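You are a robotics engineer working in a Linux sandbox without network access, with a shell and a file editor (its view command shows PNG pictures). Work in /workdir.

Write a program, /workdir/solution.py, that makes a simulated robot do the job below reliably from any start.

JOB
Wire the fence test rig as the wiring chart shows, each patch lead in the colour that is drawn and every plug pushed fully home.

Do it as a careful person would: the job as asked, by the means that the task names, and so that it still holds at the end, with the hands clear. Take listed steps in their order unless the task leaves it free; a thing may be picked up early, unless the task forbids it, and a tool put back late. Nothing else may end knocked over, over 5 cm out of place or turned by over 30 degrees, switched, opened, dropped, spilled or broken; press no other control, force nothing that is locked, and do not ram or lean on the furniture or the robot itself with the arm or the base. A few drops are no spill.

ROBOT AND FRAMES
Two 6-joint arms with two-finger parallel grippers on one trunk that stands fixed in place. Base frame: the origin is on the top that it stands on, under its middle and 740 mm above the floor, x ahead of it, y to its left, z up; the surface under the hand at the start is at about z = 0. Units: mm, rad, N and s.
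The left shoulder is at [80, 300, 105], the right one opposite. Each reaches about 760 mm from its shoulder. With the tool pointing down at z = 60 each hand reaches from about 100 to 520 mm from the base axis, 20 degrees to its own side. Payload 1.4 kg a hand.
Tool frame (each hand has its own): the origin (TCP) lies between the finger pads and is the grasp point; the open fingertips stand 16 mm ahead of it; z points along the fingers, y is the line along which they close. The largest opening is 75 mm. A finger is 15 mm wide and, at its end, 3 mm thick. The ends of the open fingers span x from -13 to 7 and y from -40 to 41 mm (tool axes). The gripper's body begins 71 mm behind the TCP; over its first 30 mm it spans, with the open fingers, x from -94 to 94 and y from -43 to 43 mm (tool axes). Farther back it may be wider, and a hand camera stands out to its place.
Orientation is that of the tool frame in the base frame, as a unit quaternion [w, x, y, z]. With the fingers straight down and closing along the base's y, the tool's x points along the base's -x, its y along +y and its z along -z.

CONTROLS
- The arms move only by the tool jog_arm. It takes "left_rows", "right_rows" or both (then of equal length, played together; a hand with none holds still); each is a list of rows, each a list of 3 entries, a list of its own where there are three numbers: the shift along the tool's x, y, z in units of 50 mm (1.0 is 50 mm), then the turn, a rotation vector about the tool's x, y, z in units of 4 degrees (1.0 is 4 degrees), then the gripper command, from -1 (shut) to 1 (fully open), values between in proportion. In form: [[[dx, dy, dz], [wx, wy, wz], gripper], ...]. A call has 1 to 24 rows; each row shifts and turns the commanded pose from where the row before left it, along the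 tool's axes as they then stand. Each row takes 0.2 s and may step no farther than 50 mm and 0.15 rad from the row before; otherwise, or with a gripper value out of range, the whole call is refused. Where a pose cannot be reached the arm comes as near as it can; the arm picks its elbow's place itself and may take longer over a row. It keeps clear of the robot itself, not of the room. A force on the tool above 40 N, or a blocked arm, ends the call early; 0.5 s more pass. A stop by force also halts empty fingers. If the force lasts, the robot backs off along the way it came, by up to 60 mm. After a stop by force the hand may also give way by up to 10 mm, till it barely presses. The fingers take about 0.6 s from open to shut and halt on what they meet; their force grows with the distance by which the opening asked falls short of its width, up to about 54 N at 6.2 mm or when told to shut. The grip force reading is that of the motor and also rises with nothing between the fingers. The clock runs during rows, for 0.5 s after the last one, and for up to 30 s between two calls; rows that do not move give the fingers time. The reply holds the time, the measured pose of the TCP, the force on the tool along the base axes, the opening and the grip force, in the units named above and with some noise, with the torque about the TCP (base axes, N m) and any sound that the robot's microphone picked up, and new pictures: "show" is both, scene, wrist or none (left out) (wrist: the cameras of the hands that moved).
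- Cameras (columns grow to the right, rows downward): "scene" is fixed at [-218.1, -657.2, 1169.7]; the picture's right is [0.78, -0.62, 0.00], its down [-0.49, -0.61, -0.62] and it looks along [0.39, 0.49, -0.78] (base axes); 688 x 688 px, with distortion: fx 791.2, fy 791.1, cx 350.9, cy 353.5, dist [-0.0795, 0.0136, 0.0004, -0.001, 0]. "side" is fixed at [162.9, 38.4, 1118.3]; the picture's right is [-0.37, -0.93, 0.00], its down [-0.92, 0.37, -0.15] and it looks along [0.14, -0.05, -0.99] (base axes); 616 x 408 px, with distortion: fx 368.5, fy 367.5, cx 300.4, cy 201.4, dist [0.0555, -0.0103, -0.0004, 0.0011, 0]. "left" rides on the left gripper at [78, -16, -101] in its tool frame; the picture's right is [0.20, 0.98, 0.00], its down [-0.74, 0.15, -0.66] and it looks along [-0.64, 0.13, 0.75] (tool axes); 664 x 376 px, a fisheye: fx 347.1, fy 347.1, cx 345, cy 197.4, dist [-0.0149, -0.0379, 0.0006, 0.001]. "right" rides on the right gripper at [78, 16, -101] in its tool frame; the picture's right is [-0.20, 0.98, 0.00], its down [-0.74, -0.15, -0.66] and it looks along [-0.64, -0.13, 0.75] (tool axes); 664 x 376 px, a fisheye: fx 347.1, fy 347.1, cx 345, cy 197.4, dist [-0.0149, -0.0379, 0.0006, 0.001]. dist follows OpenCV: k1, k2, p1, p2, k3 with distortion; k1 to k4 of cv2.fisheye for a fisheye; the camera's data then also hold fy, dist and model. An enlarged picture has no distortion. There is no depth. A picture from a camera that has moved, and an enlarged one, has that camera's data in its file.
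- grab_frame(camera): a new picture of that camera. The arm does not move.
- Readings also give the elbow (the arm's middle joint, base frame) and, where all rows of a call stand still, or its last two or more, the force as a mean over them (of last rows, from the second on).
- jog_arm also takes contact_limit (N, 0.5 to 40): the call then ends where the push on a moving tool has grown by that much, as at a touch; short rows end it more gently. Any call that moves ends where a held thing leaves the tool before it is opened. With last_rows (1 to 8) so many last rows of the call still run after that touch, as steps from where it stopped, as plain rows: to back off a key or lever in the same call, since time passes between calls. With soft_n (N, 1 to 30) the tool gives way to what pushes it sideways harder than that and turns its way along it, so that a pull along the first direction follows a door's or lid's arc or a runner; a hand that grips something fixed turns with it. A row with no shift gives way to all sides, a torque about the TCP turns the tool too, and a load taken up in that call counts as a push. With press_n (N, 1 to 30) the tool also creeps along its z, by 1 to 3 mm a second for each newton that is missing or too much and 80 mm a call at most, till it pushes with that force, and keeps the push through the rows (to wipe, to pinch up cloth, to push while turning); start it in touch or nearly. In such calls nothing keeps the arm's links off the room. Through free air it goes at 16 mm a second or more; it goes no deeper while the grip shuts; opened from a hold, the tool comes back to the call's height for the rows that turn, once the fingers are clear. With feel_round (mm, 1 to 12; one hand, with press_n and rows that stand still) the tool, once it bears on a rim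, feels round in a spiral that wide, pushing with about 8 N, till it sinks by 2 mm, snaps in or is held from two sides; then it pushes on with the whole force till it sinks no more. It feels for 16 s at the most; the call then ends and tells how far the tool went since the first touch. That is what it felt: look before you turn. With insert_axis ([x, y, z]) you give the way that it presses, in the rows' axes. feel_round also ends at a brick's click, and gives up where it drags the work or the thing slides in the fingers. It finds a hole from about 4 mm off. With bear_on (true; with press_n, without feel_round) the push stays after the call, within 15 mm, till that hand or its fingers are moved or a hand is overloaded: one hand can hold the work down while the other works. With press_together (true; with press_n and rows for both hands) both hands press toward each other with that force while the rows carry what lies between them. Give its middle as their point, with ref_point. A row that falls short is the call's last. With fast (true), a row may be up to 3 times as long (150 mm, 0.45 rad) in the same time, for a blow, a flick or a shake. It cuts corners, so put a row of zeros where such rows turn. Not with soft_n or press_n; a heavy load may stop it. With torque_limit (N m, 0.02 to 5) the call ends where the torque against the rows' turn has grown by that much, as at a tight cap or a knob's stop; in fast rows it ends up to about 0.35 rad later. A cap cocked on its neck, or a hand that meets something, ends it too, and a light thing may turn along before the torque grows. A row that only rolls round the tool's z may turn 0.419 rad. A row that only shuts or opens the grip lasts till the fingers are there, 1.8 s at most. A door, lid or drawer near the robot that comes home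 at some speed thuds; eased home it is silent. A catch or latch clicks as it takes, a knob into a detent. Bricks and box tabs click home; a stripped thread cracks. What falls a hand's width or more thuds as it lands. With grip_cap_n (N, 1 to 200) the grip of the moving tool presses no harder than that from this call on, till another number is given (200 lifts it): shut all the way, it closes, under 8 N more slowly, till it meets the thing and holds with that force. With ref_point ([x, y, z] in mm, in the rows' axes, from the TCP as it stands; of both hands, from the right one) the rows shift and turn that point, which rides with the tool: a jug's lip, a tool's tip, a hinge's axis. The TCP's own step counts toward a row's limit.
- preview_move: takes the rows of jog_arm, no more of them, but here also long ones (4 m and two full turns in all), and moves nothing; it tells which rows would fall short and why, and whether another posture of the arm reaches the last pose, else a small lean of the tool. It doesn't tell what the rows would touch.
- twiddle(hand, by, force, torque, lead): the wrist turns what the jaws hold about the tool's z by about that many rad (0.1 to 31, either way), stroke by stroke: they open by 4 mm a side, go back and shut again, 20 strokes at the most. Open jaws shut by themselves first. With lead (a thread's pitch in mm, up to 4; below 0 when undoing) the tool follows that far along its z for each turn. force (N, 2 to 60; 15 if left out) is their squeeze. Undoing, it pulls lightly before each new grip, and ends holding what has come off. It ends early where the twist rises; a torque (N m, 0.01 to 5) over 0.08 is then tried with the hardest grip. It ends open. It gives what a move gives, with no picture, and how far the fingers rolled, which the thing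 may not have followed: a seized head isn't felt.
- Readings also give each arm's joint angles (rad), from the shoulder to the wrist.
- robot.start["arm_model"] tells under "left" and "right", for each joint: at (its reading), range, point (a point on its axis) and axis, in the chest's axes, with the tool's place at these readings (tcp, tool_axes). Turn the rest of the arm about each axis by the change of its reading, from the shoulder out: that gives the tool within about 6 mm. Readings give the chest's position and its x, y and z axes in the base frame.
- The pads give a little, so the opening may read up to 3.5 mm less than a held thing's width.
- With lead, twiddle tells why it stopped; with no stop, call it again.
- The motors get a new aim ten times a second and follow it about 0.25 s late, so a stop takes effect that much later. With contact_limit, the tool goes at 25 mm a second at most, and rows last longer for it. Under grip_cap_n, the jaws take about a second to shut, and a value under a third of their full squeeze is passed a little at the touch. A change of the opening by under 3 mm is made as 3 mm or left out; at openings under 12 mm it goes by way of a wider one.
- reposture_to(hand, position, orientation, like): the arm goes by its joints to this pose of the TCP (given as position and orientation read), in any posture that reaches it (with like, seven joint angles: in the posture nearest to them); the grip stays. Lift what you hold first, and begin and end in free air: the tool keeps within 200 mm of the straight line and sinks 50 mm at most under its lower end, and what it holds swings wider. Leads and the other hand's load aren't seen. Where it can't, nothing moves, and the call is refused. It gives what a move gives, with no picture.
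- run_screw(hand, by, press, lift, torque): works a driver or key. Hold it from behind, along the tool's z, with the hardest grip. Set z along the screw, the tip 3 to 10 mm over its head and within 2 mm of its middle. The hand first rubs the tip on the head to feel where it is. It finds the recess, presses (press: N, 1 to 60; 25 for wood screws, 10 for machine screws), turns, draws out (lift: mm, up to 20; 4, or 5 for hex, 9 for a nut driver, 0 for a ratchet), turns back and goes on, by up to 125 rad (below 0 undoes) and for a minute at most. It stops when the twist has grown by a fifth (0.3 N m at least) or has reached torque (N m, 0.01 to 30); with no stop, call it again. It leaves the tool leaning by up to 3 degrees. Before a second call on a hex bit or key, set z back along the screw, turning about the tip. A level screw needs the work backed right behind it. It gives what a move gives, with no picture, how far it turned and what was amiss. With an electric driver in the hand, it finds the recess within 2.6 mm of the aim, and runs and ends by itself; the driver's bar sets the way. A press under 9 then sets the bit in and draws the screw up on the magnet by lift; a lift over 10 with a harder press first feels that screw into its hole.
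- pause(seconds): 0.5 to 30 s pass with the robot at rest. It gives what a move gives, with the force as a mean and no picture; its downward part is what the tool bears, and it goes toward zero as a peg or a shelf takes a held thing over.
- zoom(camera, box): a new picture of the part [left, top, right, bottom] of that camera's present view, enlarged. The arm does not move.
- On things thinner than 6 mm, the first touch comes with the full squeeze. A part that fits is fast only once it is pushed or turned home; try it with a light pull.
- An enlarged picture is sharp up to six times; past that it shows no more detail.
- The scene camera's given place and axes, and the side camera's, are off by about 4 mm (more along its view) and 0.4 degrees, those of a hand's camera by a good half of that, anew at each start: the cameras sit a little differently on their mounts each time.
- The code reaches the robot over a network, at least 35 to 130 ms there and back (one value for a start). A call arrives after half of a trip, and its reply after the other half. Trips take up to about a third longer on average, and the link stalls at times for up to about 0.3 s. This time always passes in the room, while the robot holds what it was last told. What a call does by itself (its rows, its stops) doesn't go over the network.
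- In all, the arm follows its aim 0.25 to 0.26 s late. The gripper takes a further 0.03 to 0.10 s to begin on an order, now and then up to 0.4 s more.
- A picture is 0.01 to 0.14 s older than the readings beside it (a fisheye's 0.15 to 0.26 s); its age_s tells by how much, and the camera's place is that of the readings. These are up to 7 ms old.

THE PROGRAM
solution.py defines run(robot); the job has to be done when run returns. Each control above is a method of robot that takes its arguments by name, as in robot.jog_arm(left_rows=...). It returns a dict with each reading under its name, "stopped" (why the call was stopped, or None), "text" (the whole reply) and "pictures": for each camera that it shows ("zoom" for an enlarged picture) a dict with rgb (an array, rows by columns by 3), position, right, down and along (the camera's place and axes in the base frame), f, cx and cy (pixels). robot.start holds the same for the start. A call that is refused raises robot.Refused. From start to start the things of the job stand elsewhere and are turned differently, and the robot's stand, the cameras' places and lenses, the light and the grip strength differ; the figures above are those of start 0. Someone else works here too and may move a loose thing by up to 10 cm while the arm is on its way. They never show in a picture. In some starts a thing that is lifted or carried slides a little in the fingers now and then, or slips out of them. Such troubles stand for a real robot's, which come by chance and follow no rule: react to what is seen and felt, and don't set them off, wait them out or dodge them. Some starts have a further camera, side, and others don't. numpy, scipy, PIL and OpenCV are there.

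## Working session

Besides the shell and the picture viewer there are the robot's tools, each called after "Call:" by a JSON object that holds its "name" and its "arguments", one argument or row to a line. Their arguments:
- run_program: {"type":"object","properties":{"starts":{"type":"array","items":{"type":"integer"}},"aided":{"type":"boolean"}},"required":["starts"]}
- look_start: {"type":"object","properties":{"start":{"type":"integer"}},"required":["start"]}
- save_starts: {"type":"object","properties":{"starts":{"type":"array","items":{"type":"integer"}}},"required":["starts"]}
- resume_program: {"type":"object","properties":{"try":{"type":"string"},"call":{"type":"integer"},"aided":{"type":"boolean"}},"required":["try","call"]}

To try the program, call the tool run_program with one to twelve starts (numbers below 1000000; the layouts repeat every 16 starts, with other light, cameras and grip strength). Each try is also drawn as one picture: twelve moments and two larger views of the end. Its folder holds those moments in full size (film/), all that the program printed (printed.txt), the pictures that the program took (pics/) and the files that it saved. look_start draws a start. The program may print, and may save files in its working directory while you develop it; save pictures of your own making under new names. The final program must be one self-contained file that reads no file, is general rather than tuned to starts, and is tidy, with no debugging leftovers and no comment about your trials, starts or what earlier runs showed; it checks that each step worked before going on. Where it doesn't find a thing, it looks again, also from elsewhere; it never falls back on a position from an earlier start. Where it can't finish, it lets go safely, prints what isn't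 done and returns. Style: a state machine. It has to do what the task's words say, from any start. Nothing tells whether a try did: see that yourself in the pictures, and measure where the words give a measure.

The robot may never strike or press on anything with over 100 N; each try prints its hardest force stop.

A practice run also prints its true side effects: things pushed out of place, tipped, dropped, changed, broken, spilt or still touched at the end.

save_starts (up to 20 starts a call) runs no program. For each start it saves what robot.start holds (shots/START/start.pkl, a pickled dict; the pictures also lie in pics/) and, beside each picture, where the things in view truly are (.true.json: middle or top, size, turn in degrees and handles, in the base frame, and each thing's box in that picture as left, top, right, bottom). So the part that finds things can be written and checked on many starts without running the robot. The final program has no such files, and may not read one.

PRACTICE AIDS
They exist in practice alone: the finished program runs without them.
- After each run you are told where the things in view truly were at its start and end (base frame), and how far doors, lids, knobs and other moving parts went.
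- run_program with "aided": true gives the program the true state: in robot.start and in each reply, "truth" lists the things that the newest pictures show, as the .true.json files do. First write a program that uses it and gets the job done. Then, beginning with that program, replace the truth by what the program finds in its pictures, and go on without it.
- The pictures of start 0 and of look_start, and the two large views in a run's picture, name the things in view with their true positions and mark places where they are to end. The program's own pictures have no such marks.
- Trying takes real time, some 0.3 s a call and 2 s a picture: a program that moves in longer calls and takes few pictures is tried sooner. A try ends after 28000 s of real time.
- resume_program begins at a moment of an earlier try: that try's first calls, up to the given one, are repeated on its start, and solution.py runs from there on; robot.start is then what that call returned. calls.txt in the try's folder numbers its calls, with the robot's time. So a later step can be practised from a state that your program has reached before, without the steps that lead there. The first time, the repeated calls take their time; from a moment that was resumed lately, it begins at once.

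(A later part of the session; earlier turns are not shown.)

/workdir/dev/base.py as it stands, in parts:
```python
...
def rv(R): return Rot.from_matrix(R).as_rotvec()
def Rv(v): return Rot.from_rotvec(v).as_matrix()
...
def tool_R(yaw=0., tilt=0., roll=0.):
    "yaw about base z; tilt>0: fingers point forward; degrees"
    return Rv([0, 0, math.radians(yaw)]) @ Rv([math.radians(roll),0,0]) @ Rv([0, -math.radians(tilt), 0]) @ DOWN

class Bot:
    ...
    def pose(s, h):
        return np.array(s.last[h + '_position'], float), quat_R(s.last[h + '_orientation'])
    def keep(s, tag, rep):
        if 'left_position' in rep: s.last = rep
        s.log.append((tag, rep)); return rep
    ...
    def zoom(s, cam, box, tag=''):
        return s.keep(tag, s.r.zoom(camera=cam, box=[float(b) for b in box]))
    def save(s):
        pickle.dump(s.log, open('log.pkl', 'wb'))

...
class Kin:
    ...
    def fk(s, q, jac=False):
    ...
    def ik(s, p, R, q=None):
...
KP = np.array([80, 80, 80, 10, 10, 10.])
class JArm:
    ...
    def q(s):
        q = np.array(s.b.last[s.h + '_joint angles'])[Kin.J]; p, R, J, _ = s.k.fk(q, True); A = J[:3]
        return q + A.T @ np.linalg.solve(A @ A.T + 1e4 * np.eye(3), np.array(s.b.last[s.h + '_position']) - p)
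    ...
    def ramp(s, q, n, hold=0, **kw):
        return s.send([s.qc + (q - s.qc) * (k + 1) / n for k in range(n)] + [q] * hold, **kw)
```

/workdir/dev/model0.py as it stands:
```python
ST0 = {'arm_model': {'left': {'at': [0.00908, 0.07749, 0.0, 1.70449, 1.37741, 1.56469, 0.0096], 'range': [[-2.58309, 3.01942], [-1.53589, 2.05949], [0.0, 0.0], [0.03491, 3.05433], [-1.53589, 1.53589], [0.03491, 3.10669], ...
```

```bash
cd /workdir && ls -la . dev runs && cat dev/base.py
```

```text
.:
total 40
drwxr-xr-x  8 agent agent 4096 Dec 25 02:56 .
drwxr-xr-x 22 root  root  4096 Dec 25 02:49 ..
drwxr-xr-x  2 agent agent 4096 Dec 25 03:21 dev
drwxr-xr-x  2 agent agent 4096 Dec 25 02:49 pics
drwxr-xr-x 11 agent agent 4096 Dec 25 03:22 runs
drwxr-xr-x 18 agent agent 4096 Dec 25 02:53 shots
-rw-r--r--  1 agent agent 7084 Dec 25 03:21 solution.py
drwxr-xr-x  3 agent agent 4096 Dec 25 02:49 start0
drwxr-xr-x  2 agent agent 4096 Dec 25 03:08 v

dev:
total 124428
drwxr-xr-x 2 agent agent     4096 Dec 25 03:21 .
drwxr-xr-x 8 agent agent     4096 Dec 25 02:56 ..
-rw-r--r-- 1 agent agent     6177 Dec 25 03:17 base.py
-rw-r--r-- 1 agent agent     1539 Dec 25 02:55 e1.py
-rw-r--r-- 1 agent agent     1932 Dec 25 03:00 e2.py
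-rw-r--r-- 1 agent agent     2230 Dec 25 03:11 e3.py
-rw-r--r-- 1 agent agent      788 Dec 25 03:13 e4.py
-rw-r--r-- 1 agent agent     1205 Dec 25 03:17 e5.py
-rw-r--r-- 1 agent agent      907 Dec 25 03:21 e6.py
-rw-r--r-- 1 agent agent     1966 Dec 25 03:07 fitj.py
-rw-r--r-- 1 agent agent     2337 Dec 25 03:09 fitj2.py
-rw-r--r-- 1 agent agent      803 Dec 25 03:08 fr.py
-rw-r--r-- 1 agent agent      917 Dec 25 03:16 fr2.py
-rw-r--r-- 1 agent agent     1148 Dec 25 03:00 k1.py
-rw-r--r-- 1 agent agent     1493 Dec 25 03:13 model0.py
-rw-r--r-- 1 agent agent     1460 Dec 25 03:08 rect.py
-rw-r--r-- 1 agent agent 63727851 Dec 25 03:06 sfm.pkl
-rw-r--r-- 1 agent agent     2720 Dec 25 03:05 sfm.py
-rw-r--r-- 1 agent agent 63596528 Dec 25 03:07 sfm2.pkl
-rw-r--r-- 1 agent agent     3870 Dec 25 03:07 sfm2.py
-rw-r--r-- 1 agent agent      704 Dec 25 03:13 sheet.py

runs:
total 44
drwxr-xr-x 11 agent agent 4096 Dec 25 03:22 .
drwxr-xr-x  8 agent agent 4096 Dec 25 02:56 ..
drwxr-xr-x  4 agent agent 4096 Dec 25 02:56 002_start0
drwxr-xr-x  4 agent agent 4096 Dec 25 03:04 003_start0
drwxr-xr-x  4 agent agent 4096 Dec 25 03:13 004_start0
drwxr-xr-x  4 agent agent 4096 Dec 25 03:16 005_start0
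drwxr-xr-x  4 agent agent 4096 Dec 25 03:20 006_start0
drwxr-xr-x  4 agent agent 4096 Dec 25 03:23 007_start11
drwxr-xr-x  4 agent agent 4096 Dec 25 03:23 007_start13
drwxr-xr-x  4 agent agent 4096 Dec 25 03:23 007_start3
drwxr-xr-x  4 agent agent 4096 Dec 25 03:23 007_start7
import math, pickle, time
import numpy as np, cv2
from scipy.spatial.transform import Rotation as Rot
np.set_printoptions(precision=2, suppress=True, linewidth=170)

def quat_R(q):
    return Rot.from_quat([q[1], q[2], q[3], q[0]]).as_matrix()
def R_quat(R):
    q = Rot.from_matrix(R).as_quat(); return [float(q[3]), float(q[0]), float(q[1]), float(q[2])]
def rv(R): return Rot.from_matrix(R).as_rotvec()
def Rv(v): return Rot.from_rotvec(v).as_matrix()
DOWN = np.diag([-1., 1., -1.])
def tool_R(yaw=0., tilt=0., roll=0.):
    "yaw about base z; tilt>0: fingers point forward; degrees"
    return Rv([0, 0, math.radians(yaw)]) @ Rv([math.radians(roll),0,0]) @ Rv([0, -math.radians(tilt), 0]) @ DOWN

class Bot:
    def __init__(s, robot):
        s.r = robot; s.last = robot.start; s.grip = {'left': 1., 'right': 1.}; s.log = []
        s.cmd = {h: s.pose(h) for h in ('left', 'right')}
    def pose(s, h):
        return np.array(s.last[h + '_position'], float), quat_R(s.last[h + '_orientation'])
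    def keep(s, tag, rep):
        if 'left_position' in rep: s.last = rep
        s.log.append((tag, rep)); return rep
    def rows(s, h, p, R, g, n):
        p0, R0 = s.cmd[h]; w = rv(R0.T @ R) / n; out = []; Rk = R0
        for k in range(n):
            out.append([list(map(float, Rk.T @ (p - p0) / n / 50)), list(map(float, np.degrees(w) / 4)), float(g)]); Rk = Rk @ Rv(w)
        return out
    def move(s, step=30., hold=0, tag='', show='none', **kw):
        tg = {h: kw.pop(h) for h in ('left', 'right') if h in kw}; n = 1
        for h, t in tg.items():
            p0, R0 = s.cmd[h]
            n = max(n, math.ceil(np.linalg.norm(np.array(t[0]) - p0) / step), math.ceil(np.linalg.norm(rv(R0.T @ t[1])) / 0.12))
        n = min(n, 24 - hold); a = {}
        for h, t in tg.items():
            if len(t) > 2: s.grip[h] = t[2]
            a[h + '_rows'] = s.rows(h, np.array(t[0], float), t[1], s.grip[h], n) + [[[0, 0, 0], [0, 0, 0], s.grip[h]]] * hold
        rep = s.keep(tag, s.r.jog_arm(show=show, **a, **kw))
        for h, t in tg.items():
            s.cmd[h] = (np.array(t[0], float), t[1]); p, R = s.pose(h)
            print(tag, h, 't', rep['time'], 'cmd', np.array(t[0]), 'err', p - t[0], 'rot', np.degrees(rv(R @ t[1].T)), 'F', rep[h + '_contact_force'], 'w', rep[h + '_gripper_width'], rep[h+'_grip_force'], rep['stopped'])
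        return rep
    def grab(s, cam, tag=''):
        return s.keep(tag, s.r.grab_frame(camera=cam))
    def zoom(s, cam, box, tag=''):
        return s.keep(tag, s.r.zoom(camera=cam, box=[float(b) for b in box]))
    def save(s):
        pickle.dump(s.log, open('log.pkl', 'wb'))

def project(c, P):
    P = np.atleast_2d(np.asarray(P, float)) - c['position']
    x, y, z = P @ c['right'], P @ c['down'], P @ c['along']
    d = c.get('dist')
    if d is None or c.get('model') is None: u, v = x / z, y / z
    elif c['model'] == 'fisheye':
        r = np.hypot(x, y) + 1e-12; t = np.arctan2(r, z); t2 = t * t
        td = t * (1 + t2 * (d[0] + t2 * (d[1] + t2 * (d[2] + t2 * d[3])))); u, v = x / r * td, y / r * td
    else:
        a, b = x / z, y / z; r2 = a * a + b * b; k = 1 + r2 * (d[0] + r2 * (d[1] + r2 * d[4]))
        u = a * k + 2 * d[2] * a * b + d[3] * (r2 + 2 * a * a); v = b * k + d[2] * (r2 + 2 * b * b) + 2 * d[3] * a * b
    return np.stack([c['f'] * u + c['cx'], c.get('fy', c['f']) * v + c['cy']], 1)

def axis_R(a, t):
    K = np.array([[0, -a[2], a[1]], [a[2], 0, -a[0]], [-a[1], a[0], 0]])
    return np.eye(3) + math.sin(t) * K + (1 - math.cos(t)) * K @ K
class Kin:
    J = [0, 1, 3, 4, 5, 6]
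    def __init__(s, start, h):
        m = start['arm_model'][h]; o = np.array([0, 0, 105.])
        s.at = np.array(m['at'])[s.J]; s.lim = np.array(m['range'])[s.J]
        s.pt = np.array(m['point'])[s.J] + o; ax = np.array(m['axis'])[s.J]; s.ax = ax / np.linalg.norm(ax, axis=1)[:, None]
        s.p0 = np.array(m['tcp']) + o; s.R0 = Rot.from_matrix(np.array(m['tool_axes']).T).as_matrix()
    def fk(s, q, jac=False):
        R = np.eye(3); t = np.zeros(3); A = []; P = []
        for i in range(6):
            A.append(R @ s.ax[i]); P.append(R @ s.pt[i] + t)
            Ri = axis_R(s.ax[i], q[i] - s.at[i]); t = t + R @ (s.pt[i] - Ri @ s.pt[i]); R = R @ Ri
        p = R @ s.p0 + t; Rt = R @ s.R0
        if not jac: return p, Rt
        A = np.array(A); P = np.array(P)
        return p, Rt, np.vstack([np.cross(A, p - P).T, A.T]), P
    def ik(s, p, R, q=None):
        q = np.array(s.at if q is None else q, float); W = np.array([1, 1, 1, 200, 200, 200.])
        for it in range(40):
            pc, Rc, Jm, _ = s.fk(q, True); e = np.r_[p - pc, rv(R @ Rc.T)] * W
            if np.linalg.norm(e) < 0.02: break
            Jw = Jm * W[:, None]; d = np.linalg.solve(Jw.T @ Jw + 25 * np.eye(6), Jw.T @ e)
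            q = q + d * min(1, 0.4 / np.abs(d).max())
        mar = min((q - s.lim[:, 0]).min(), (s.lim[:, 1] - q).min())
        return q, (mar if np.linalg.norm(e) < 0.5 else -9)

def goto(b, h, p, R, g=None, **kw):
    b.cmd[h] = b.pose(h) if kw.pop('sync', False) else b.cmd[h]
    return b.move(**{h: (p, R) if g is None else (p, R, g)}, **kw)

KP = np.array([80, 80, 80, 10, 10, 10.])
class JArm:
    def __init__(s, b, h, start):
        s.b = b; s.h = h; s.k = Kin(start, h); s.qc = s.k.ik(*b.cmd[h], s.q())[0]
    def q(s):
        q = np.array(s.b.last[s.h + '_joint angles'])[Kin.J]; p, R, J, _ = s.k.fk(q, True); A = J[:3]
        return q + A.T @ np.linalg.solve(A @ A.T + 1e4 * np.eye(3), np.array(s.b.last[s.h + '_position']) - p)
    def send(s, qs, g=None, **kw):
        if g is not None: s.b.grip[s.h] = g
        p0, R0 = s.k.fk(s.qc); rows = []
        for q in qs:
            p, R = s.k.fk(q); rows.append([list(map(float, R0.T @ (p - p0) / 50)), list(map(float, np.degrees(rv(R0.T @ R)) / 4)), float(s.b.grip[s.h])]); p0, R0 = p, R
        r = s.b.keep('j', s.b.r.jog_arm(**{s.h + '_rows': rows}, show='none', **kw)); s.qc = np.array(qs[-1]); s.b.cmd[s.h] = (p0, R0)
        if r['stopped']: print('STOP', r['stopped'])
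        return r
    def ramp(s, q, n, hold=0, **kw):
        return s.send([s.qc + (q - s.qc) * (k + 1) / n for k in range(n)] + [q] * hold, **kw)
```

```bash
cd /workdir && cat dev/model0.py | head -c 3000; echo; for f in dev/e3.py dev/e4.py dev/e5.py dev/e6.py; do echo "=== $f"; cat $f; done; cat runs/004_start0/calls.txt
```

```text
ST0 = {'arm_model': {'left': {'at': [0.00908, 0.07749, 0.0, 1.70449, 1.37741, 1.56469, 0.0096], 'range': [[-2.58309, 3.01942], [-1.53589, 2.05949], [0.0, 0.0], [0.03491, 3.05433], [-1.53589, 1.53589], [0.03491, 3.10669], [-2.05949, 2.05949]], 'point': [[60.0, 300.0, -40.9], [80.0, 299.8, 0.0], [80.0, 299.8, 0.0], [100.5, 299.6, 263.2], [352.6, 297.3, 270.5], [390.8, 297.0, 195.8], [350.6, 297.2, 161.3]], 'axis': [[0.0, 0.0, -1.0], [0.009, 1.0, 0.0], [0.0, 0.0, 0.0], [0.009, 1.0, 0.0], [0.009, 1.0, 0.0], [0.9998, -0.009, -0.0179], [0.0179, 0.006, 0.9998]], 'slides': [False, False, False, False, False, False, False], 'tcp': [304.3, 296.3, 31.1], 'tool_axes': [[-0.9998, -0.0006, 0.0179], [-0.0007, 1.0, -0.0059], [-0.0179, -0.006, -0.9998]]}, 'right': {'at': [0.00785, 0.4585, 0.0, 1.28194, 1.43187, 1.56626, 0.00908], 'range': [[-2.58309, 3.01942], [-1.53589, 2.05949], [0.0, 0.0], [0.03491, 3.05433], [-1.53589, 1.53589], [0.03491, 3.10669], [-2.05949, 2.05949]], 'point': [[60.0, -300.0, -40.9], [80.0, -299.8, 0.0], [80.0, -299.8, 0.0], [196.8, -298.9, 236.8], [448.5, -296.9, 254.5], [485.7, -296.7, 179.4], [445.1, -296.8, 145.3]], 'axis': [[0.0, 0.0, 1.0], [-0.0079, 1.0, 0.0], [0.0, 0.0, 0.0], [-0.0079, 1.0, 0.0], [-0.0079, 1.0, 0.0], [-0.9995, -0.0078, 0.0307], [-0.0308, 0.0042, -0.9995]], 'slides': [False, False, False, False, False, False, False], 'tcp': [397.1, -296.2, 15.7], 'tool_axes': [[-0.9995, 0.0012, 0.0308], [0.0013, 1.0, 0.0042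], [-0.0308, 0.0042, -0.9995]]}}}

=== dev/e3.py
OFF = {'left': np.radians([0.09, 0.09, 0.02, -1.1, -0.35, -0.51]), 'right': np.radians([-1.32, 0.18, 0.18, 0.01, -2.6, -0.47])}
def run(robot):
    b = Bot(robot); K = {h: Kin(robot.start, h) for h in OFF}
    def q_(h): return np.array(b.last[h + '_joint angles'])[Kin.J]
    def true(h):
        q, _ = K[h].ik(*b.pose(h), q_(h)); return K[h].fk(q + OFF[h])
    def go(h, p, R, g=None, fix=0, **kw):
        q, m = K[h].ik(np.array(p, float), R, q_(h)); pr, Rr = K[h].fk(q - OFF[h])
        r = goto(b, h, pr, Rr, g, **kw)
        for k in range(fix):
            pc, Rc = b.cmd[h]; pn, Rn = b.pose(h)
            if np.linalg.norm(pn - pr) < 0.5: break
            r = goto(b, h, pc + (pr - pn), Rr @ Rn.T @ Rc, tag='fix')
        print('   true', true(h)[0]); return r
    def look(tag):
        b.zoom('left', [290, 95, 410, 215], tag); r = b.zoom('right', [230, 70, 430, 270], tag)
        print([(t['centre'], t['yaw'], t['tilt']) for t in r['truth'] if t['name'] == 'black plug'])
    try:
        b.move(left=([300, 300, 150], tool_R(0, 25)), right=([330, -300, 150], tool_R(0, 25)), tag='up')
        hd = 12; d = np.array([np.cos(np.radians(hd)), np.sin(np.radians(hd)), 0]); c = np.array([381, 124, 0.]) - 13 * d; R = tool_R(hd, 40)
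        go('left', c + [0, 0, 60], R, -0.1, tag='over', hold=2)
        go('right', [365, -55, 60], tool_R(75, 35), tag='watch', hold=2)
        look('over')
        go('left', c + [0, 0, 26], R, tag='down', step=8, fix=2); look('down')
        go('left', c + [0, 0, 18], R, tag='down', step=4, fix=2); look('down')
        go('left', c + [0, 0, 14], R, tag='down', step=4, hold=2); look('down')
        go('left', c + [0, 0, 16], R, tag='down', step=4, hold=2)
        goto(b, 'left', *b.cmd['left'], -1, tag='shut', hold=3); look('shut')
        go('left', c + [0, 0, 55], R, tag='lift', step=10, hold=2); look('lift')
        S = np.array([428.6, 54.8, 34]); R = tool_R(-0.43, 40)
        go('left', S + [-38 - 25, 0, 10], R, tag='front', step=15, hold=2, fix=2)
        go('right', [360, -110, 60], tool_R(70, 35), tag='watch', hold=2)
        look('front')
        go('left', S + [-38 - 5, 0, 10], R, tag='near', step=5, hold=2, fix=3); look('near')
    finally:
        b.save()
=== dev/e4.py
def run(robot):
    robot.start = robot.pause(seconds=0.5)
    b = Bot(robot); b.grip['left'] = -1
    b.cmd['left'] = (np.array([386.27, 56.18, 43.04]), Rv(np.radians([0.01, -0.11, 0.21])) @ b.pose('left')[1])
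    def look(tag):
        r = b.zoom('right', [360, 180, 430, 250], tag)
        print([(t['centre'], t['yaw'], t['tilt']) for t in r['truth'] if t['name'] == 'black plug'][-1])
    try:
        p, R = b.cmd['left']; p = p + [0, 0, -2]
        for k in range(14):
            p = p + [3, 0, 0]
            r = goto(b, 'left', p, R, tag='push', step=3, hold=3)
            print('     ', b.pose('left')[0], r['left_mean force'], r['left_torque'], r['left_joint angles'], r.get('sound'))
            if k % 2: look('push')
        print(r['text'])
    finally:
        b.save()
=== dev/e5.py
def run(robot):
    robot.start = robot.pause(seconds=0.5)
    b = Bot(robot); b.grip['left'] = -1
    b.cmd['left'] = (np.array([386.27, 56.18, 43.04]), Rv(np.radians([0.01, -0.11, 0.21])) @ b.pose('left')[1])
    goto(b, 'left', b.cmd['left'][0] + [-25, 0, 5], b.cmd['left'][1])
    a = JArm(b, 'left', ST0); q0 = a.qc.copy(); f = lambda v: ' '.join('%5.1f' % x for x in v * 1000)
    try:
        for c in list(range(0, 25, 3)) + list(range(21, -25, -3)) + list(range(-21, 13, 3)):
            a.send([q0 + c / 1000]); print('stair', c, f(a.q() - q0))
        rng = np.random.default_rng(0)
        D = np.array([6, 11, 10, 13, 9, 7.]) / 1000
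        for name, seq in (('d1', [(-1) ** k * (2.2 - 1.6 * k / 9) for k in range(10)]), ('d2', [(-1) ** (k // 2) * (1.7 - 1.1 * (k // 2) / 5) for k in range(12)]),
                          ('d3', [(-1) ** k * 2.0 for k in range(6)] + [1.5, -1.0]), ('d4', [(-1) ** k * 3.0 for k in range(4)] + [2, -1.3])):
            for t in range(6):
                qd = q0 + rng.normal(0, 0.005, 6)
                a.send([qd + D * v for v in seq] + [qd]); e = a.q() - qd
                print(name, f(e), a.k.fk(a.q())[0] - a.k.fk(qd)[0])
    finally:
        b.save()
=== dev/e6.py
def run(robot):
    b = Bot(robot)
    def both(x, y, z, yaw, tilt, g, tag):
        b.move(left=([x, y, z], tool_R(yaw, tilt), g), right=([x, -y, z], tool_R(-yaw, tilt), g), tag=tag, step=45)
    try:
        both(270, 300, 170, 0, 20, 1, 'up')
        for P in ((220, 300, 210, 0, 25), (290, 370, 110, -20, 30), (280, 220, 60, -25, 40), (290, 110, 110, 0, 35), (270, 150, 160, 30, 12)):
            both(*P, 1, 'move')
            for h in ('left', 'right'): b.zoom(h, [170, 20, 520, 370], 'cal_' + h)
        for h in ('left', 'right'): b.zoom(h, [235, 40, 455, 260], 'tips_' + h)
        for P in ((190, 120, 150, 0, 0), (270, 120, 160, 0, 0), (350, 120, 180, 0, 8), (350, 350, 180, 0, 8), (270, 350, 160, 0, 0), (190, 350, 145, 0, 0)):
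            both(*P, -1, 'move')
            for h in ('left', 'right'): b.grab(h, 'map_' + h)
    finally:
        b.log.insert(0, ('start', robot.start)); b.save()
1 1.4 s jog_arm
2 3.8 s jog_arm
3 7.0 s jog_arm
4 7.0 s zoom
5 7.1 s zoom
6 8.7 s jog_arm
7 9.5 s jog_arm
8 10.2 s jog_arm
9 10.3 s zoom
10 10.4 s zoom
11 11.4 s jog_arm
12 12.2 s jog_arm
13 12.9 s jog_arm
14 13.0 s zoom
15 13.1 s zoom
16 14.2 s jog_arm
17 14.3 s zoom
18 14.3 s zoom
19 15.5 s jog_arm
20 17.1 s jog_arm
21 17.2 s zoom
22 17.2 s zoom
23 19.1 s jog_arm
24 19.1 s zoom
25 19.2 s zoom
26 21.2 s jog_arm
27 21.9 s jog_arm
28 22.7 s jog_arm
29 24.1 s jog_arm
30 24.1 s zoom
31 24.2 s zoom
32 26.0 s jog_arm
33 26.9 s jog_arm
34 27.7 s jog_arm
35 28.7 s jog_arm
36 28.7 s zoom
37 28.9 s zoom
```

```bash
cd /workdir && cat dev/sheet.py; ls runs/004_start0 runs/004_start0/pics; python3 dev/sheet.py runs/004_start0 near,front,lift 500 3; ls runs/005_start0/pics; cat runs/005_start0/printed.txt | cut -c1-220 | head -60
```

```text
import sys,pickle,cv2,numpy as np
# sheet.py run tags size cols
L=pickle.load(open(sys.argv[1]+'/log.pkl','rb')); tags=sys.argv[2].split(','); s=int(sys.argv[3]); n=int(sys.argv[4]); ims=[]
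for t,r in L:
    if (t in tags or tags==['all']) and r.get('pictures'):
        for k,c in r['pictures'].items():
            im=c['rgb'][...,::-1]
            if abs(c['position'][2])<450: im=im[::-1,::-1]
            im=cv2.resize(im,(s,s),interpolation=cv2.INTER_AREA); cv2.putText(im,t,(5,18),0,0.6,(0,255,255),1); ims.append(im)
if len(sys.argv)>5: ims=eval('ims['+sys.argv[5]+']')
while len(ims)%n: ims.append(ims[0]*0)
cv2.imwrite('v/a.png',np.vstack([np.hstack(ims[i:i+n]) for i in range(0,len(ims),n)]))
runs/004_start0:
calls.txt
film
film.png
log.pkl
pics
printed.txt
solution.py

runs/004_start0/pics:
000_left.json
000_left.png
000_right.json
000_right.png
000_scene.json
000_scene.png
000_side.json
000_side.png
005_zoom.json
005_zoom.png
006_zoom.json
006_zoom.png
010_zoom.json
010_zoom.png
011_zoom.json
011_zoom.png
016_zoom.json
016_zoom.png
017_zoom.json
017_zoom.png
019_zoom.json
019_zoom.png
020_zoom.json
020_zoom.png
023_zoom.json
023_zoom.png
025_zoom.json
025_zoom.png
027_zoom.json
027_zoom.png
028_zoom.json
028_zoom.png
034_zoom.json
034_zoom.png
035_zoom.json
035_zoom.png
041_zoom.json
041_zoom.png
042_zoom.json
042_zoom.png
043_zoom.json
043_zoom.png
047_zoom.json
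047_zoom.png
051_zoom.json
051_zoom.png
054_zoom.json
054_zoom.png
058_zoom.json
058_zoom.png
061_zoom.json
061_zoom.png
065_zoom.json
065_zoom.png
068_zoom.json
068_zoom.png
push left t 31.6 cmd [389.27  56.18  41.04] err [-2.47  1.72  0.56] rot [0.27 0.26 0.01] F [-3.0, 1.0, 0.0] w 13.5 53.3 None
      [386.8  57.9  41.6] [-2.05, 1.57, 0.04] [-0.03, -0.03, -0.01] [0.763, 0.246, 0.0, 1.967, 0.403, 2.033, 0.634] None
push left t 32.9 cmd [392.27  56.18  41.04] err [-5.17  2.12  0.56] rot [ 0.46  0.36 -0.16] F [-3.5, 1.3, 0.7] w 13.5 53.7 None
      [387.1  58.3  41.6] [-4.52, 2.53, 0.55] [-0.03, -0.12, 0.05] [0.761, 0.248, 0.0, 1.963, 0.407, 2.032, 0.63] None
([400.0, 55.0, 33.0], -90.0, 90)
push left t 34.4 cmd [395.27  56.18  41.04] err [-8.07  2.22  0.76] rot [ 0.75  0.73 -0.3 ] F [-4.6, 2.3, 1.4] w 13.5 53.9 None
      [387.2  58.4  41.8] [-4.85, 2.48, 1.03] [0.04, -0.13, 0.06] [0.761, 0.251, 0.0, 1.957, 0.415, 2.03, 0.627] None
push left t 35.8 cmd [398.27  56.18  41.04] err [-10.67   2.42   1.16] rot [ 1.08  1.24 -0.54] F [-5.9, 2.7, 2.1] w 13.5 53.9 None
      [387.6  58.6  42.2] [-6.85, 2.78, 2.03] [-0.03, -0.15, 0.04] [0.757, 0.257, 0.0, 1.944, 0.429, 2.023, 0.62] None
([400.0, 56.0, 34.0], -91.0, 89)
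push left t 37.2 cmd [401.27  56.18  41.04] err [-13.57   2.62   1.36] rot [ 1.2   1.46 -0.86] F [-7.5, 2.1, 3.0] w 13.5 54.3 None
      [387.7  58.8  42.4] [-7.81, 2.76, 3.08] [0.01, -0.19, 0.07] [0.756, 0.26, 0.0, 1.937, 0.438, 2.021, 0.616] None
push left t 38.6 cmd [404.27  56.18  41.04] err [-16.37   2.82   1.66] rot [ 1.42  1.97 -1.15] F [-8.8, 1.8, 4.1] w 13.5 53.8 None
      [387.9  59.   42.7] [-8.7, 2.95, 4.01] [-0.05, -0.21, 0.1] [0.754, 0.264, 0.0, 1.929, 0.449, 2.014, 0.609] None
([400.0, 56.0, 34.0], -91.0, 89)
push left t 40.0 cmd [407.27  56.18  41.04] err [-19.17   3.22   1.96] rot [ 1.65  2.69 -1.43] F [-9.2, 2.6, 4.8] w 13.5 53.9 None
      [388.1  59.4  43. ] [-9.67, 3.05, 4.71] [-0.04, -0.22, 0.05] [0.749, 0.269, 0.0, 1.916, 0.466, 2.005, 0.604] None
push left t 41.4 cmd [410.27  56.18  41.04] err [-21.97   3.52   2.26] rot [ 1.65  3.06 -1.79] F [-10.1, 2.1, 5.7] w 13.5 54.2 None
      [388.3  59.7  43.3] [-10.82, 3.15, 5.51] [-0.04, -0.25, 0.09] [0.745, 0.271, 0.0, 1.908, 0.475, 1.997, 0.597] None
([401.0, 56.0, 35.0], -92.0, 87)
push left t 42.9 cmd [413.27  56.18  41.04] err [-24.77   3.52   2.46] rot [ 2.02  3.38 -1.78] F [-10.5, 3.2, 5.5] w 13.5 54.4 None
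      [388.5  59.7  43.5] [-11.56, 2.61, 6.76] [-0.03, -0.27, 0.1] [0.745, 0.276, 0.0, 1.899, 0.487, 1.995, 0.593] None
push left t 44.3 cmd [416.27  56.18  41.04] err [-27.57   3.72   2.56] rot [ 2.17  3.86 -2.21] F [-12.6, 3.3, 7.0] w 13.5 53.9 None
      [388.7  59.9  43.6] [-12.39, 3.14, 7.42] [-0.05, -0.31, 0.09] [0.742, 0.278, 0.0, 1.894, 0.492, 1.99, 0.586] None
([401.0, 56.0, 35.0], -92.0, 87)
push left t 45.8 cmd [419.27  56.18  41.04] err [-30.27   4.12   3.26] rot [ 2.14  4.47 -2.46] F [-14.2, 2.1, 6.7] w 13.5 53.7 None
      [389.   60.3  44.3] [-13.63, 3.47, 7.79] [-0.06, -0.3, 0.08] [0.737, 0.283, 0.0, 1.88, 0.51, 1.977, 0.581] None
push left t 47.2 cmd [422.27  56.18  41.04] err [-33.17   4.12   3.56] rot [ 2.29  5.09 -2.53] F [-13.5, 3.5, 7.7] w 13.5 54.4 None
      [389.1  60.3  44.6] [-14.07, 3.53, 7.9] [-0.05, -0.33, 0.08] [0.735, 0.288, 0.0, 1.869, 0.522, 1.972, 0.581] None
([401.0, 57.0, 35.0], -93.0, 86)
push left t 48.6 cmd [425.27  56.18  41.04] err [-35.87   4.22   2.46] rot [ 2.51  5.67 -2.81] F [-14.0, 2.7, 8.0] w 13.5 53.6 None
      [389.4  60.4  43.5] [-15.13, 3.81, 7.96] [-0.04, -0.32, 0.1] [0.731, 0.295, 0.0, 1.859, 0.532, 1.963, 0.576] None
push left t 50.0 cmd [428.27  56.18  41.04] err [-38.67   4.52   2.66] rot [ 2.63  6.25 -3.13] F [-16.0, 4.2, 8.3] w 13.5 54.3 None
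      [389.6  60.7  43.7] [-15.48, 3.59, 8.82] [-0.05, -0.31, 0.1] [0.728, 0.3, 0.0, 1.848, 0.545, 1.957, 0.569] None
([401.0, 57.0, 35.0], -94.0, 87)
time: 50.0
left_position: [389.6, 60.7, 43.7]
left_orientation: [0.286, 0.034, 0.957, 0.017]
left_contact_force: [-16.0, 4.2, 8.3]
left_mean force: [-15.48, 3.59, 8.82]
left_torque: [-0.05, -0.31, 0.1]
left_gripper_width: 13.5
left_grip_force: 54.3
left_joint angles: [0.728, 0.3, 0.0, 1.848, 0.545, 1.957, 0.569]
left_elbow: [133.0, 235.1, 357.0]
right_position: [362.6, -109.0, 58.8]
right_orientation: [0.243, -0.55, 0.785, 0.152]
right_contact_force: [1.5, 1.2, 0.5]
right_mean force: [1.26, 1.09, 0.15]
right_torque: [0.04, 0.0, -0.03]
right_gripper_width: 75.1
right_grip_force: 0.0
right_joint angles: [0.469, 0.079, 0.0, 2.056, 0.541, 1.21, -0.665]
right_elbow: [96.1, -281.9, 368.2]
left joints allow a turn about the tool's z of: [2.618, -1.396]
chest position: [0.1, 0.1, 105.0]
chest axes: [[1.0, 0.0, 0.0001], [0.0, 1.0, 0.0], [-0.0001, 0.0, 1.0]]
```

View /workdir/v/a.png

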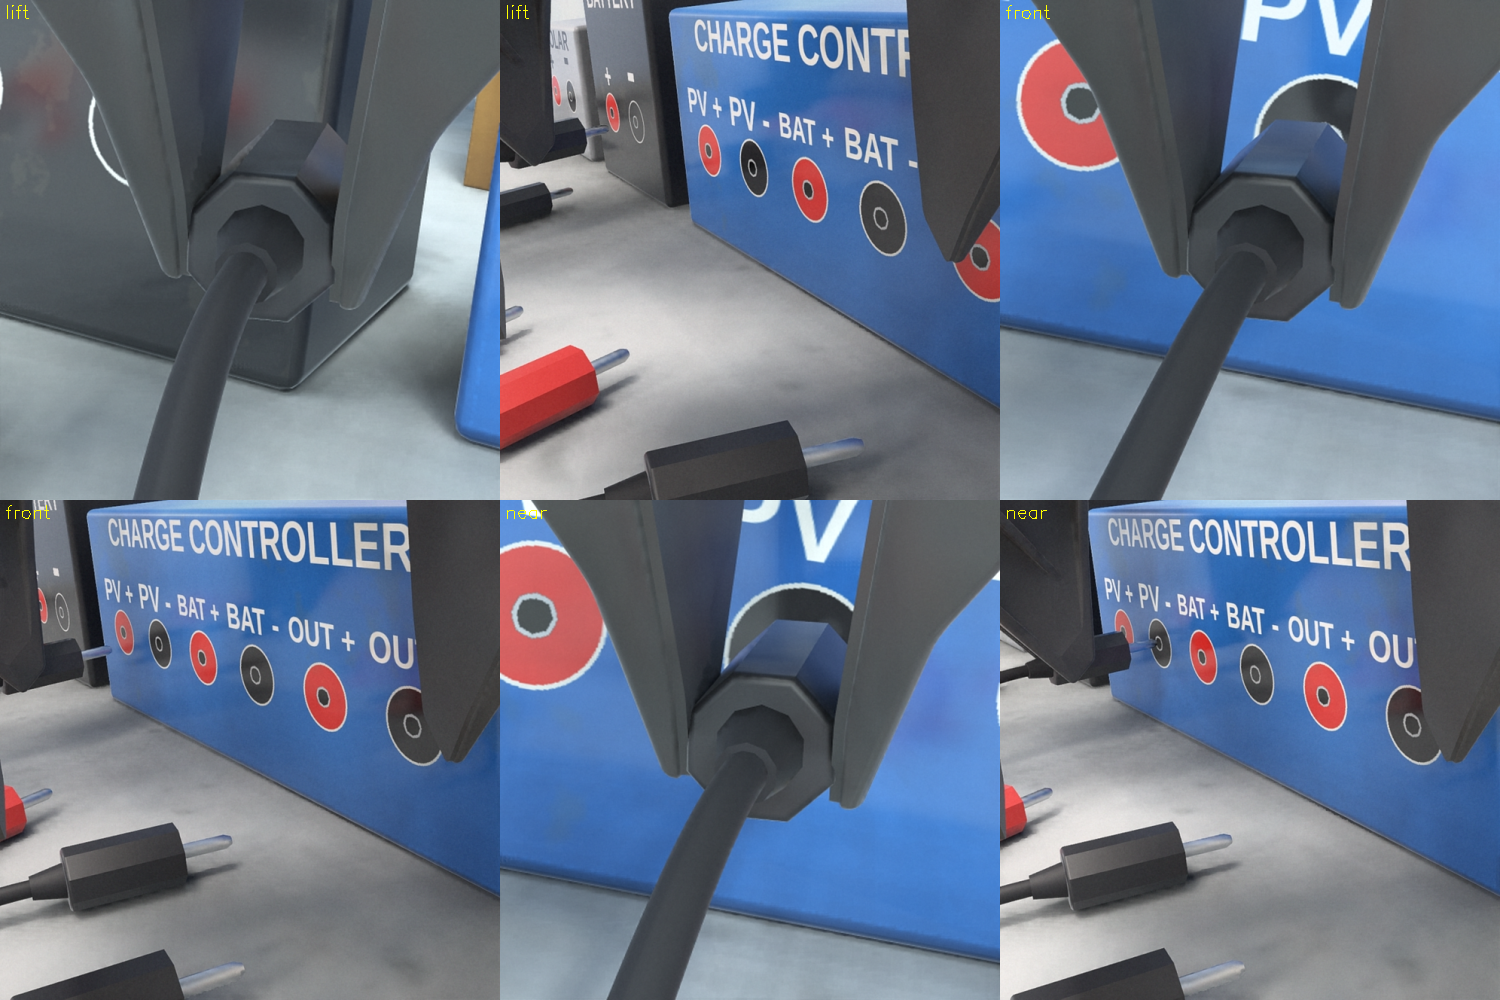

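View /workdir/start0/pics/000_side.png

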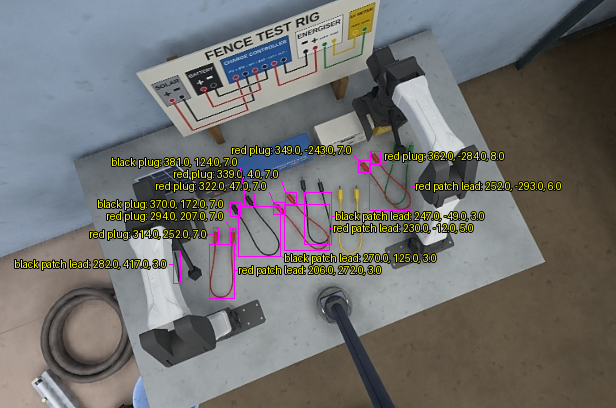

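```bash
cd /workdir && cat > dev/e7.py <<'EOF'
def run(robot):
    robot.start = robot.pause(seconds=0.5)
    b = Bot(robot); b.grip['left'] = -1
    b.cmd['left'] = (np.array([386.27, 56.18, 43.04]), Rv(np.radians([0.01, -0.11, 0.21])) @ b.pose('left')[1])
    def look(tag):
        r = b.zoom('right', [360, 180, 430, 250], tag)
        print([(t['centre'], t['yaw'], t['tilt']) for t in r['truth'] if t['name'] == 'black plug'][-1])
    try:
        p, R = b.cmd['left']; look('before'); print(b.pose('left')[0])
        ax = R.T @ [1, 0, 0]
        r = b.keep('feel', robot.jog_arm(left_rows=[[[0, 0, 0], [0, 0, 0], -1]] * 24, press_n=20, feel_round=4, insert_axis=[float(v) for v in ax], show='none'))
        print('\n'.join(l for l in r['text'].split('\n') if not l.startswith('right') and not l.startswith('chest'))); look('after')
        b.zoom('left', [290, 95, 410, 215], 'own')
        r = b.keep('p', robot.pause(seconds=1)); print(r['left_position'], r['left_mean force'])
    finally:
        b.save()
EOF
cat dev/base.py dev/model0.py dev/e7.py > solution.py
```

```text
(no output)
```

Call:
{"name": "resume_program", "arguments": {
  "try": "004_start0",
  "call": 37,
  "aided": true
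}}

```text
start 0: the program ran to its end; ended at 48 s after 6 calls; force stops 0; side effects: rig black lead3 b is still touched; picture: runs/008_start0/film.png
truly, at the start (base frame, mm): red patch lead middle [206.0, 272.0, 3.0]; red plug middle [314.0, 252.0, 7.0], turned -114.0 degrees; red plug middle [294.0, 207.0, 7.0], turned -114.0 degrees; black patch lead middle [282.0, 417.0, 3.0]; black plug middle [393.0, 415.0, 7.0], turned -104.0 degrees; black plug middle [380.0, 366.0, 7.0], turned -104.0 degrees; red patch lead middle [230.0, -12.0, 5.0]; red plug middle [322.0, 47.0, 7.0], turned -68.0 degrees; red plug middle [339.0, 4.0, 7.0], turned -73.0 degrees; black patch lead middle [270.0, 125.0, 3.0]; black plug middle [370.0, 172.0, 7.0], turned -78.0 degrees; black plug middle [381.0, 124.0, 7.0], turned -78.0 degrees; red patch lead middle [252.0, -293.0, 6.0]; red plug middle [349.0, -243.0, 7.0], turned -74.0 degrees; red plug middle [362.0, -284.0, 8.0], turned -77.0 degrees; black patch lead middle [247.0, -49.0, 3.0]
truly, at the end (base frame, mm): red patch lead middle [206.0, 272.0, 3.0]; red plug middle [314.0, 252.0, 7.0], turned -114.0 degrees; red plug middle [294.0, 207.0, 7.0], turned -114.0 degrees; black patch lead middle [282.0, 417.0, 3.0]; black plug middle [393.0, 415.0, 7.0], turned -104.0 degrees; black plug middle [380.0, 366.0, 7.0], turned -104.0 degrees; red patch lead middle [230.0, -12.0, 5.0]; red plug middle [322.0, 47.0, 7.0], turned -68.0 degrees; red plug middle [339.0, 4.0, 7.0], turned -73.0 degrees; black patch lead middle [288.0, 91.0, 12.0]; black plug middle [371.0, 173.0, 8.0], turned -69.0 degrees; black plug middle [408.0, 57.0, 36.0], turned -93.0 degrees; red patch lead middle [252.0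, -293.0, 6.0]; red plug middle [349.0, -243.0, 7.0], turned -74.0 degrees; red plug middle [362.0, -284.0, 8.0], turned -77.0 degrees; black patch lead middle [247.0, -49.0, 3.0]
([398.0, 54.0, 36.0], -90.0, 90)
[384.5  57.3  43.9]
time: 46.1
left_position: [395.6, 60.3, 45.3]
left_orientation: [0.282, 0.034, 0.958, 0.031]
left_contact_force: [1.2, -0.9, -1.8]
left_mean force: [-11.39, 2.06, 5.27]
left_torque: [-0.01, 0.09, -0.01]
left_gripper_width: 13.5
left_grip_force: 53.7
left_joint angles: [0.724, 0.335, 0.0, 1.792, 0.59, 1.97, 0.567]
left_elbow: [140.1, 228.9, 354.0]
left joints allow a turn about the tool's z of: [1.745, -1.396]
the left tool went since the first touch: [5.2, 0.7, 0.9]
stopped in row 24 (left hand): it sank and bears again, or is held from two sides; the commanded pose is now the measured one
([408.0, 57.0, 36.0], -93.0, 88)
[395.5, 60.1, 45.3] [-0.17, -0.62, 0.81]
```

```bash
cd /workdir && python3 dev/sheet.py runs/008_start0 before,after,own 500 3
```

```text
(no output)
```

View /workdir/v/a.png

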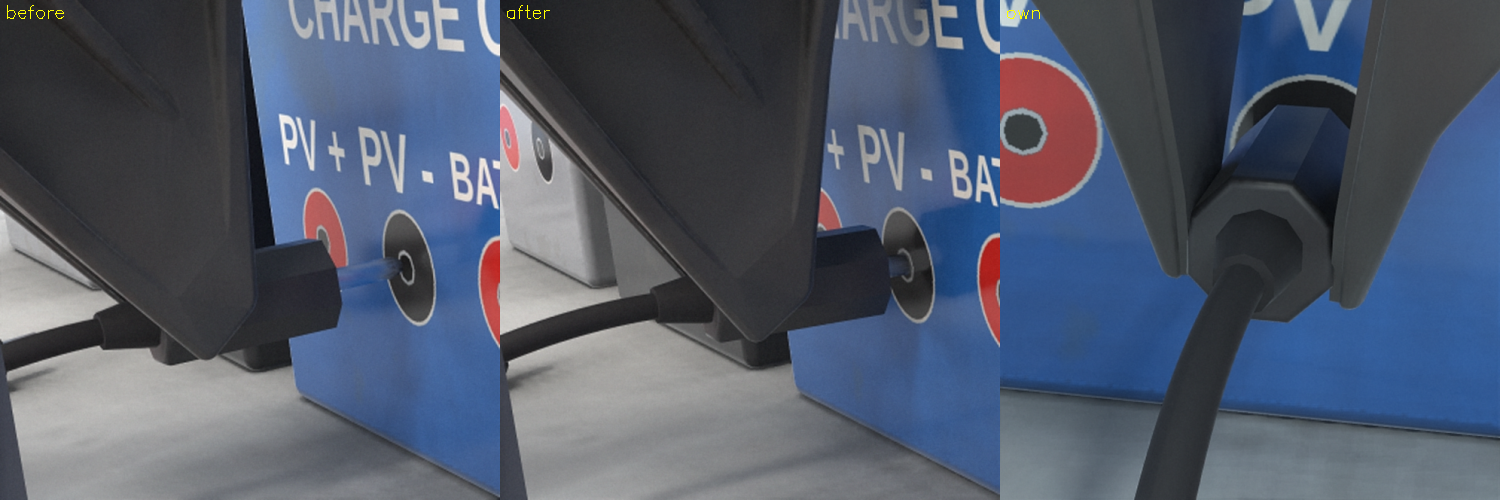

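```bash
cd /workdir && tail -8 runs/008_start0/calls.txt; cat > dev/e8.py <<'EOF'
def run(robot):
    robot.start = robot.pause(seconds=0.5)
    b = Bot(robot); b.grip['left'] = -1
    def look(tag):
        r = b.zoom('right', [360, 180, 430, 250], tag)
        print([(t['centre'], t['yaw'], t['tilt']) for t in r['truth'] if t['name'] == 'black plug'][-1])
    try:
        a = JArm(b, 'left', ST0); q0 = a.q(); p0, R0, J, _ = a.k.fk(q0, True); print(p0)
        Rg = tool_R(0, 40); qd = a.k.ik(p0 + [0, -1.5, -1.5], Rv(np.radians([0, 2, 3])) @ R0, q0)[0]
        for F in (0, 5, 10, 14, 18, 22, 26, 30):
            p, R, J, _ = a.k.fk(qd, True); f = np.array([F, 0, 0.]); m = np.cross([0.025, 0, -0.009], f)
            tau = J[:3].T @ f / 1000 + J[3:].T @ m
            r = a.ramp(qd + tau / KP, 2, hold=3); pn, Rn = b.pose('left')
            print(F, 'cmd', a.k.fk(a.qc)[0], 'pos', pn, 'rot', np.degrees(rv(Rn @ R0.T)), r['left_mean force'], r['left_torque'], {k: r[k] for k in r if 'sound' in k or 'hear' in k or 'reach' in k})
            look('push')
        print(r['text'][-300:])
    finally:
        b.save()
EOF
cat dev/base.py dev/model0.py dev/e8.py > solution.py
```

```text
36 28.7 s zoom
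37 28.9 s zoom
38 30.0 s pause
39 30.0 s zoom
40 46.1 s jog_arm
41 46.1 s zoom
42 46.2 s zoom
43 47.8 s pause
```

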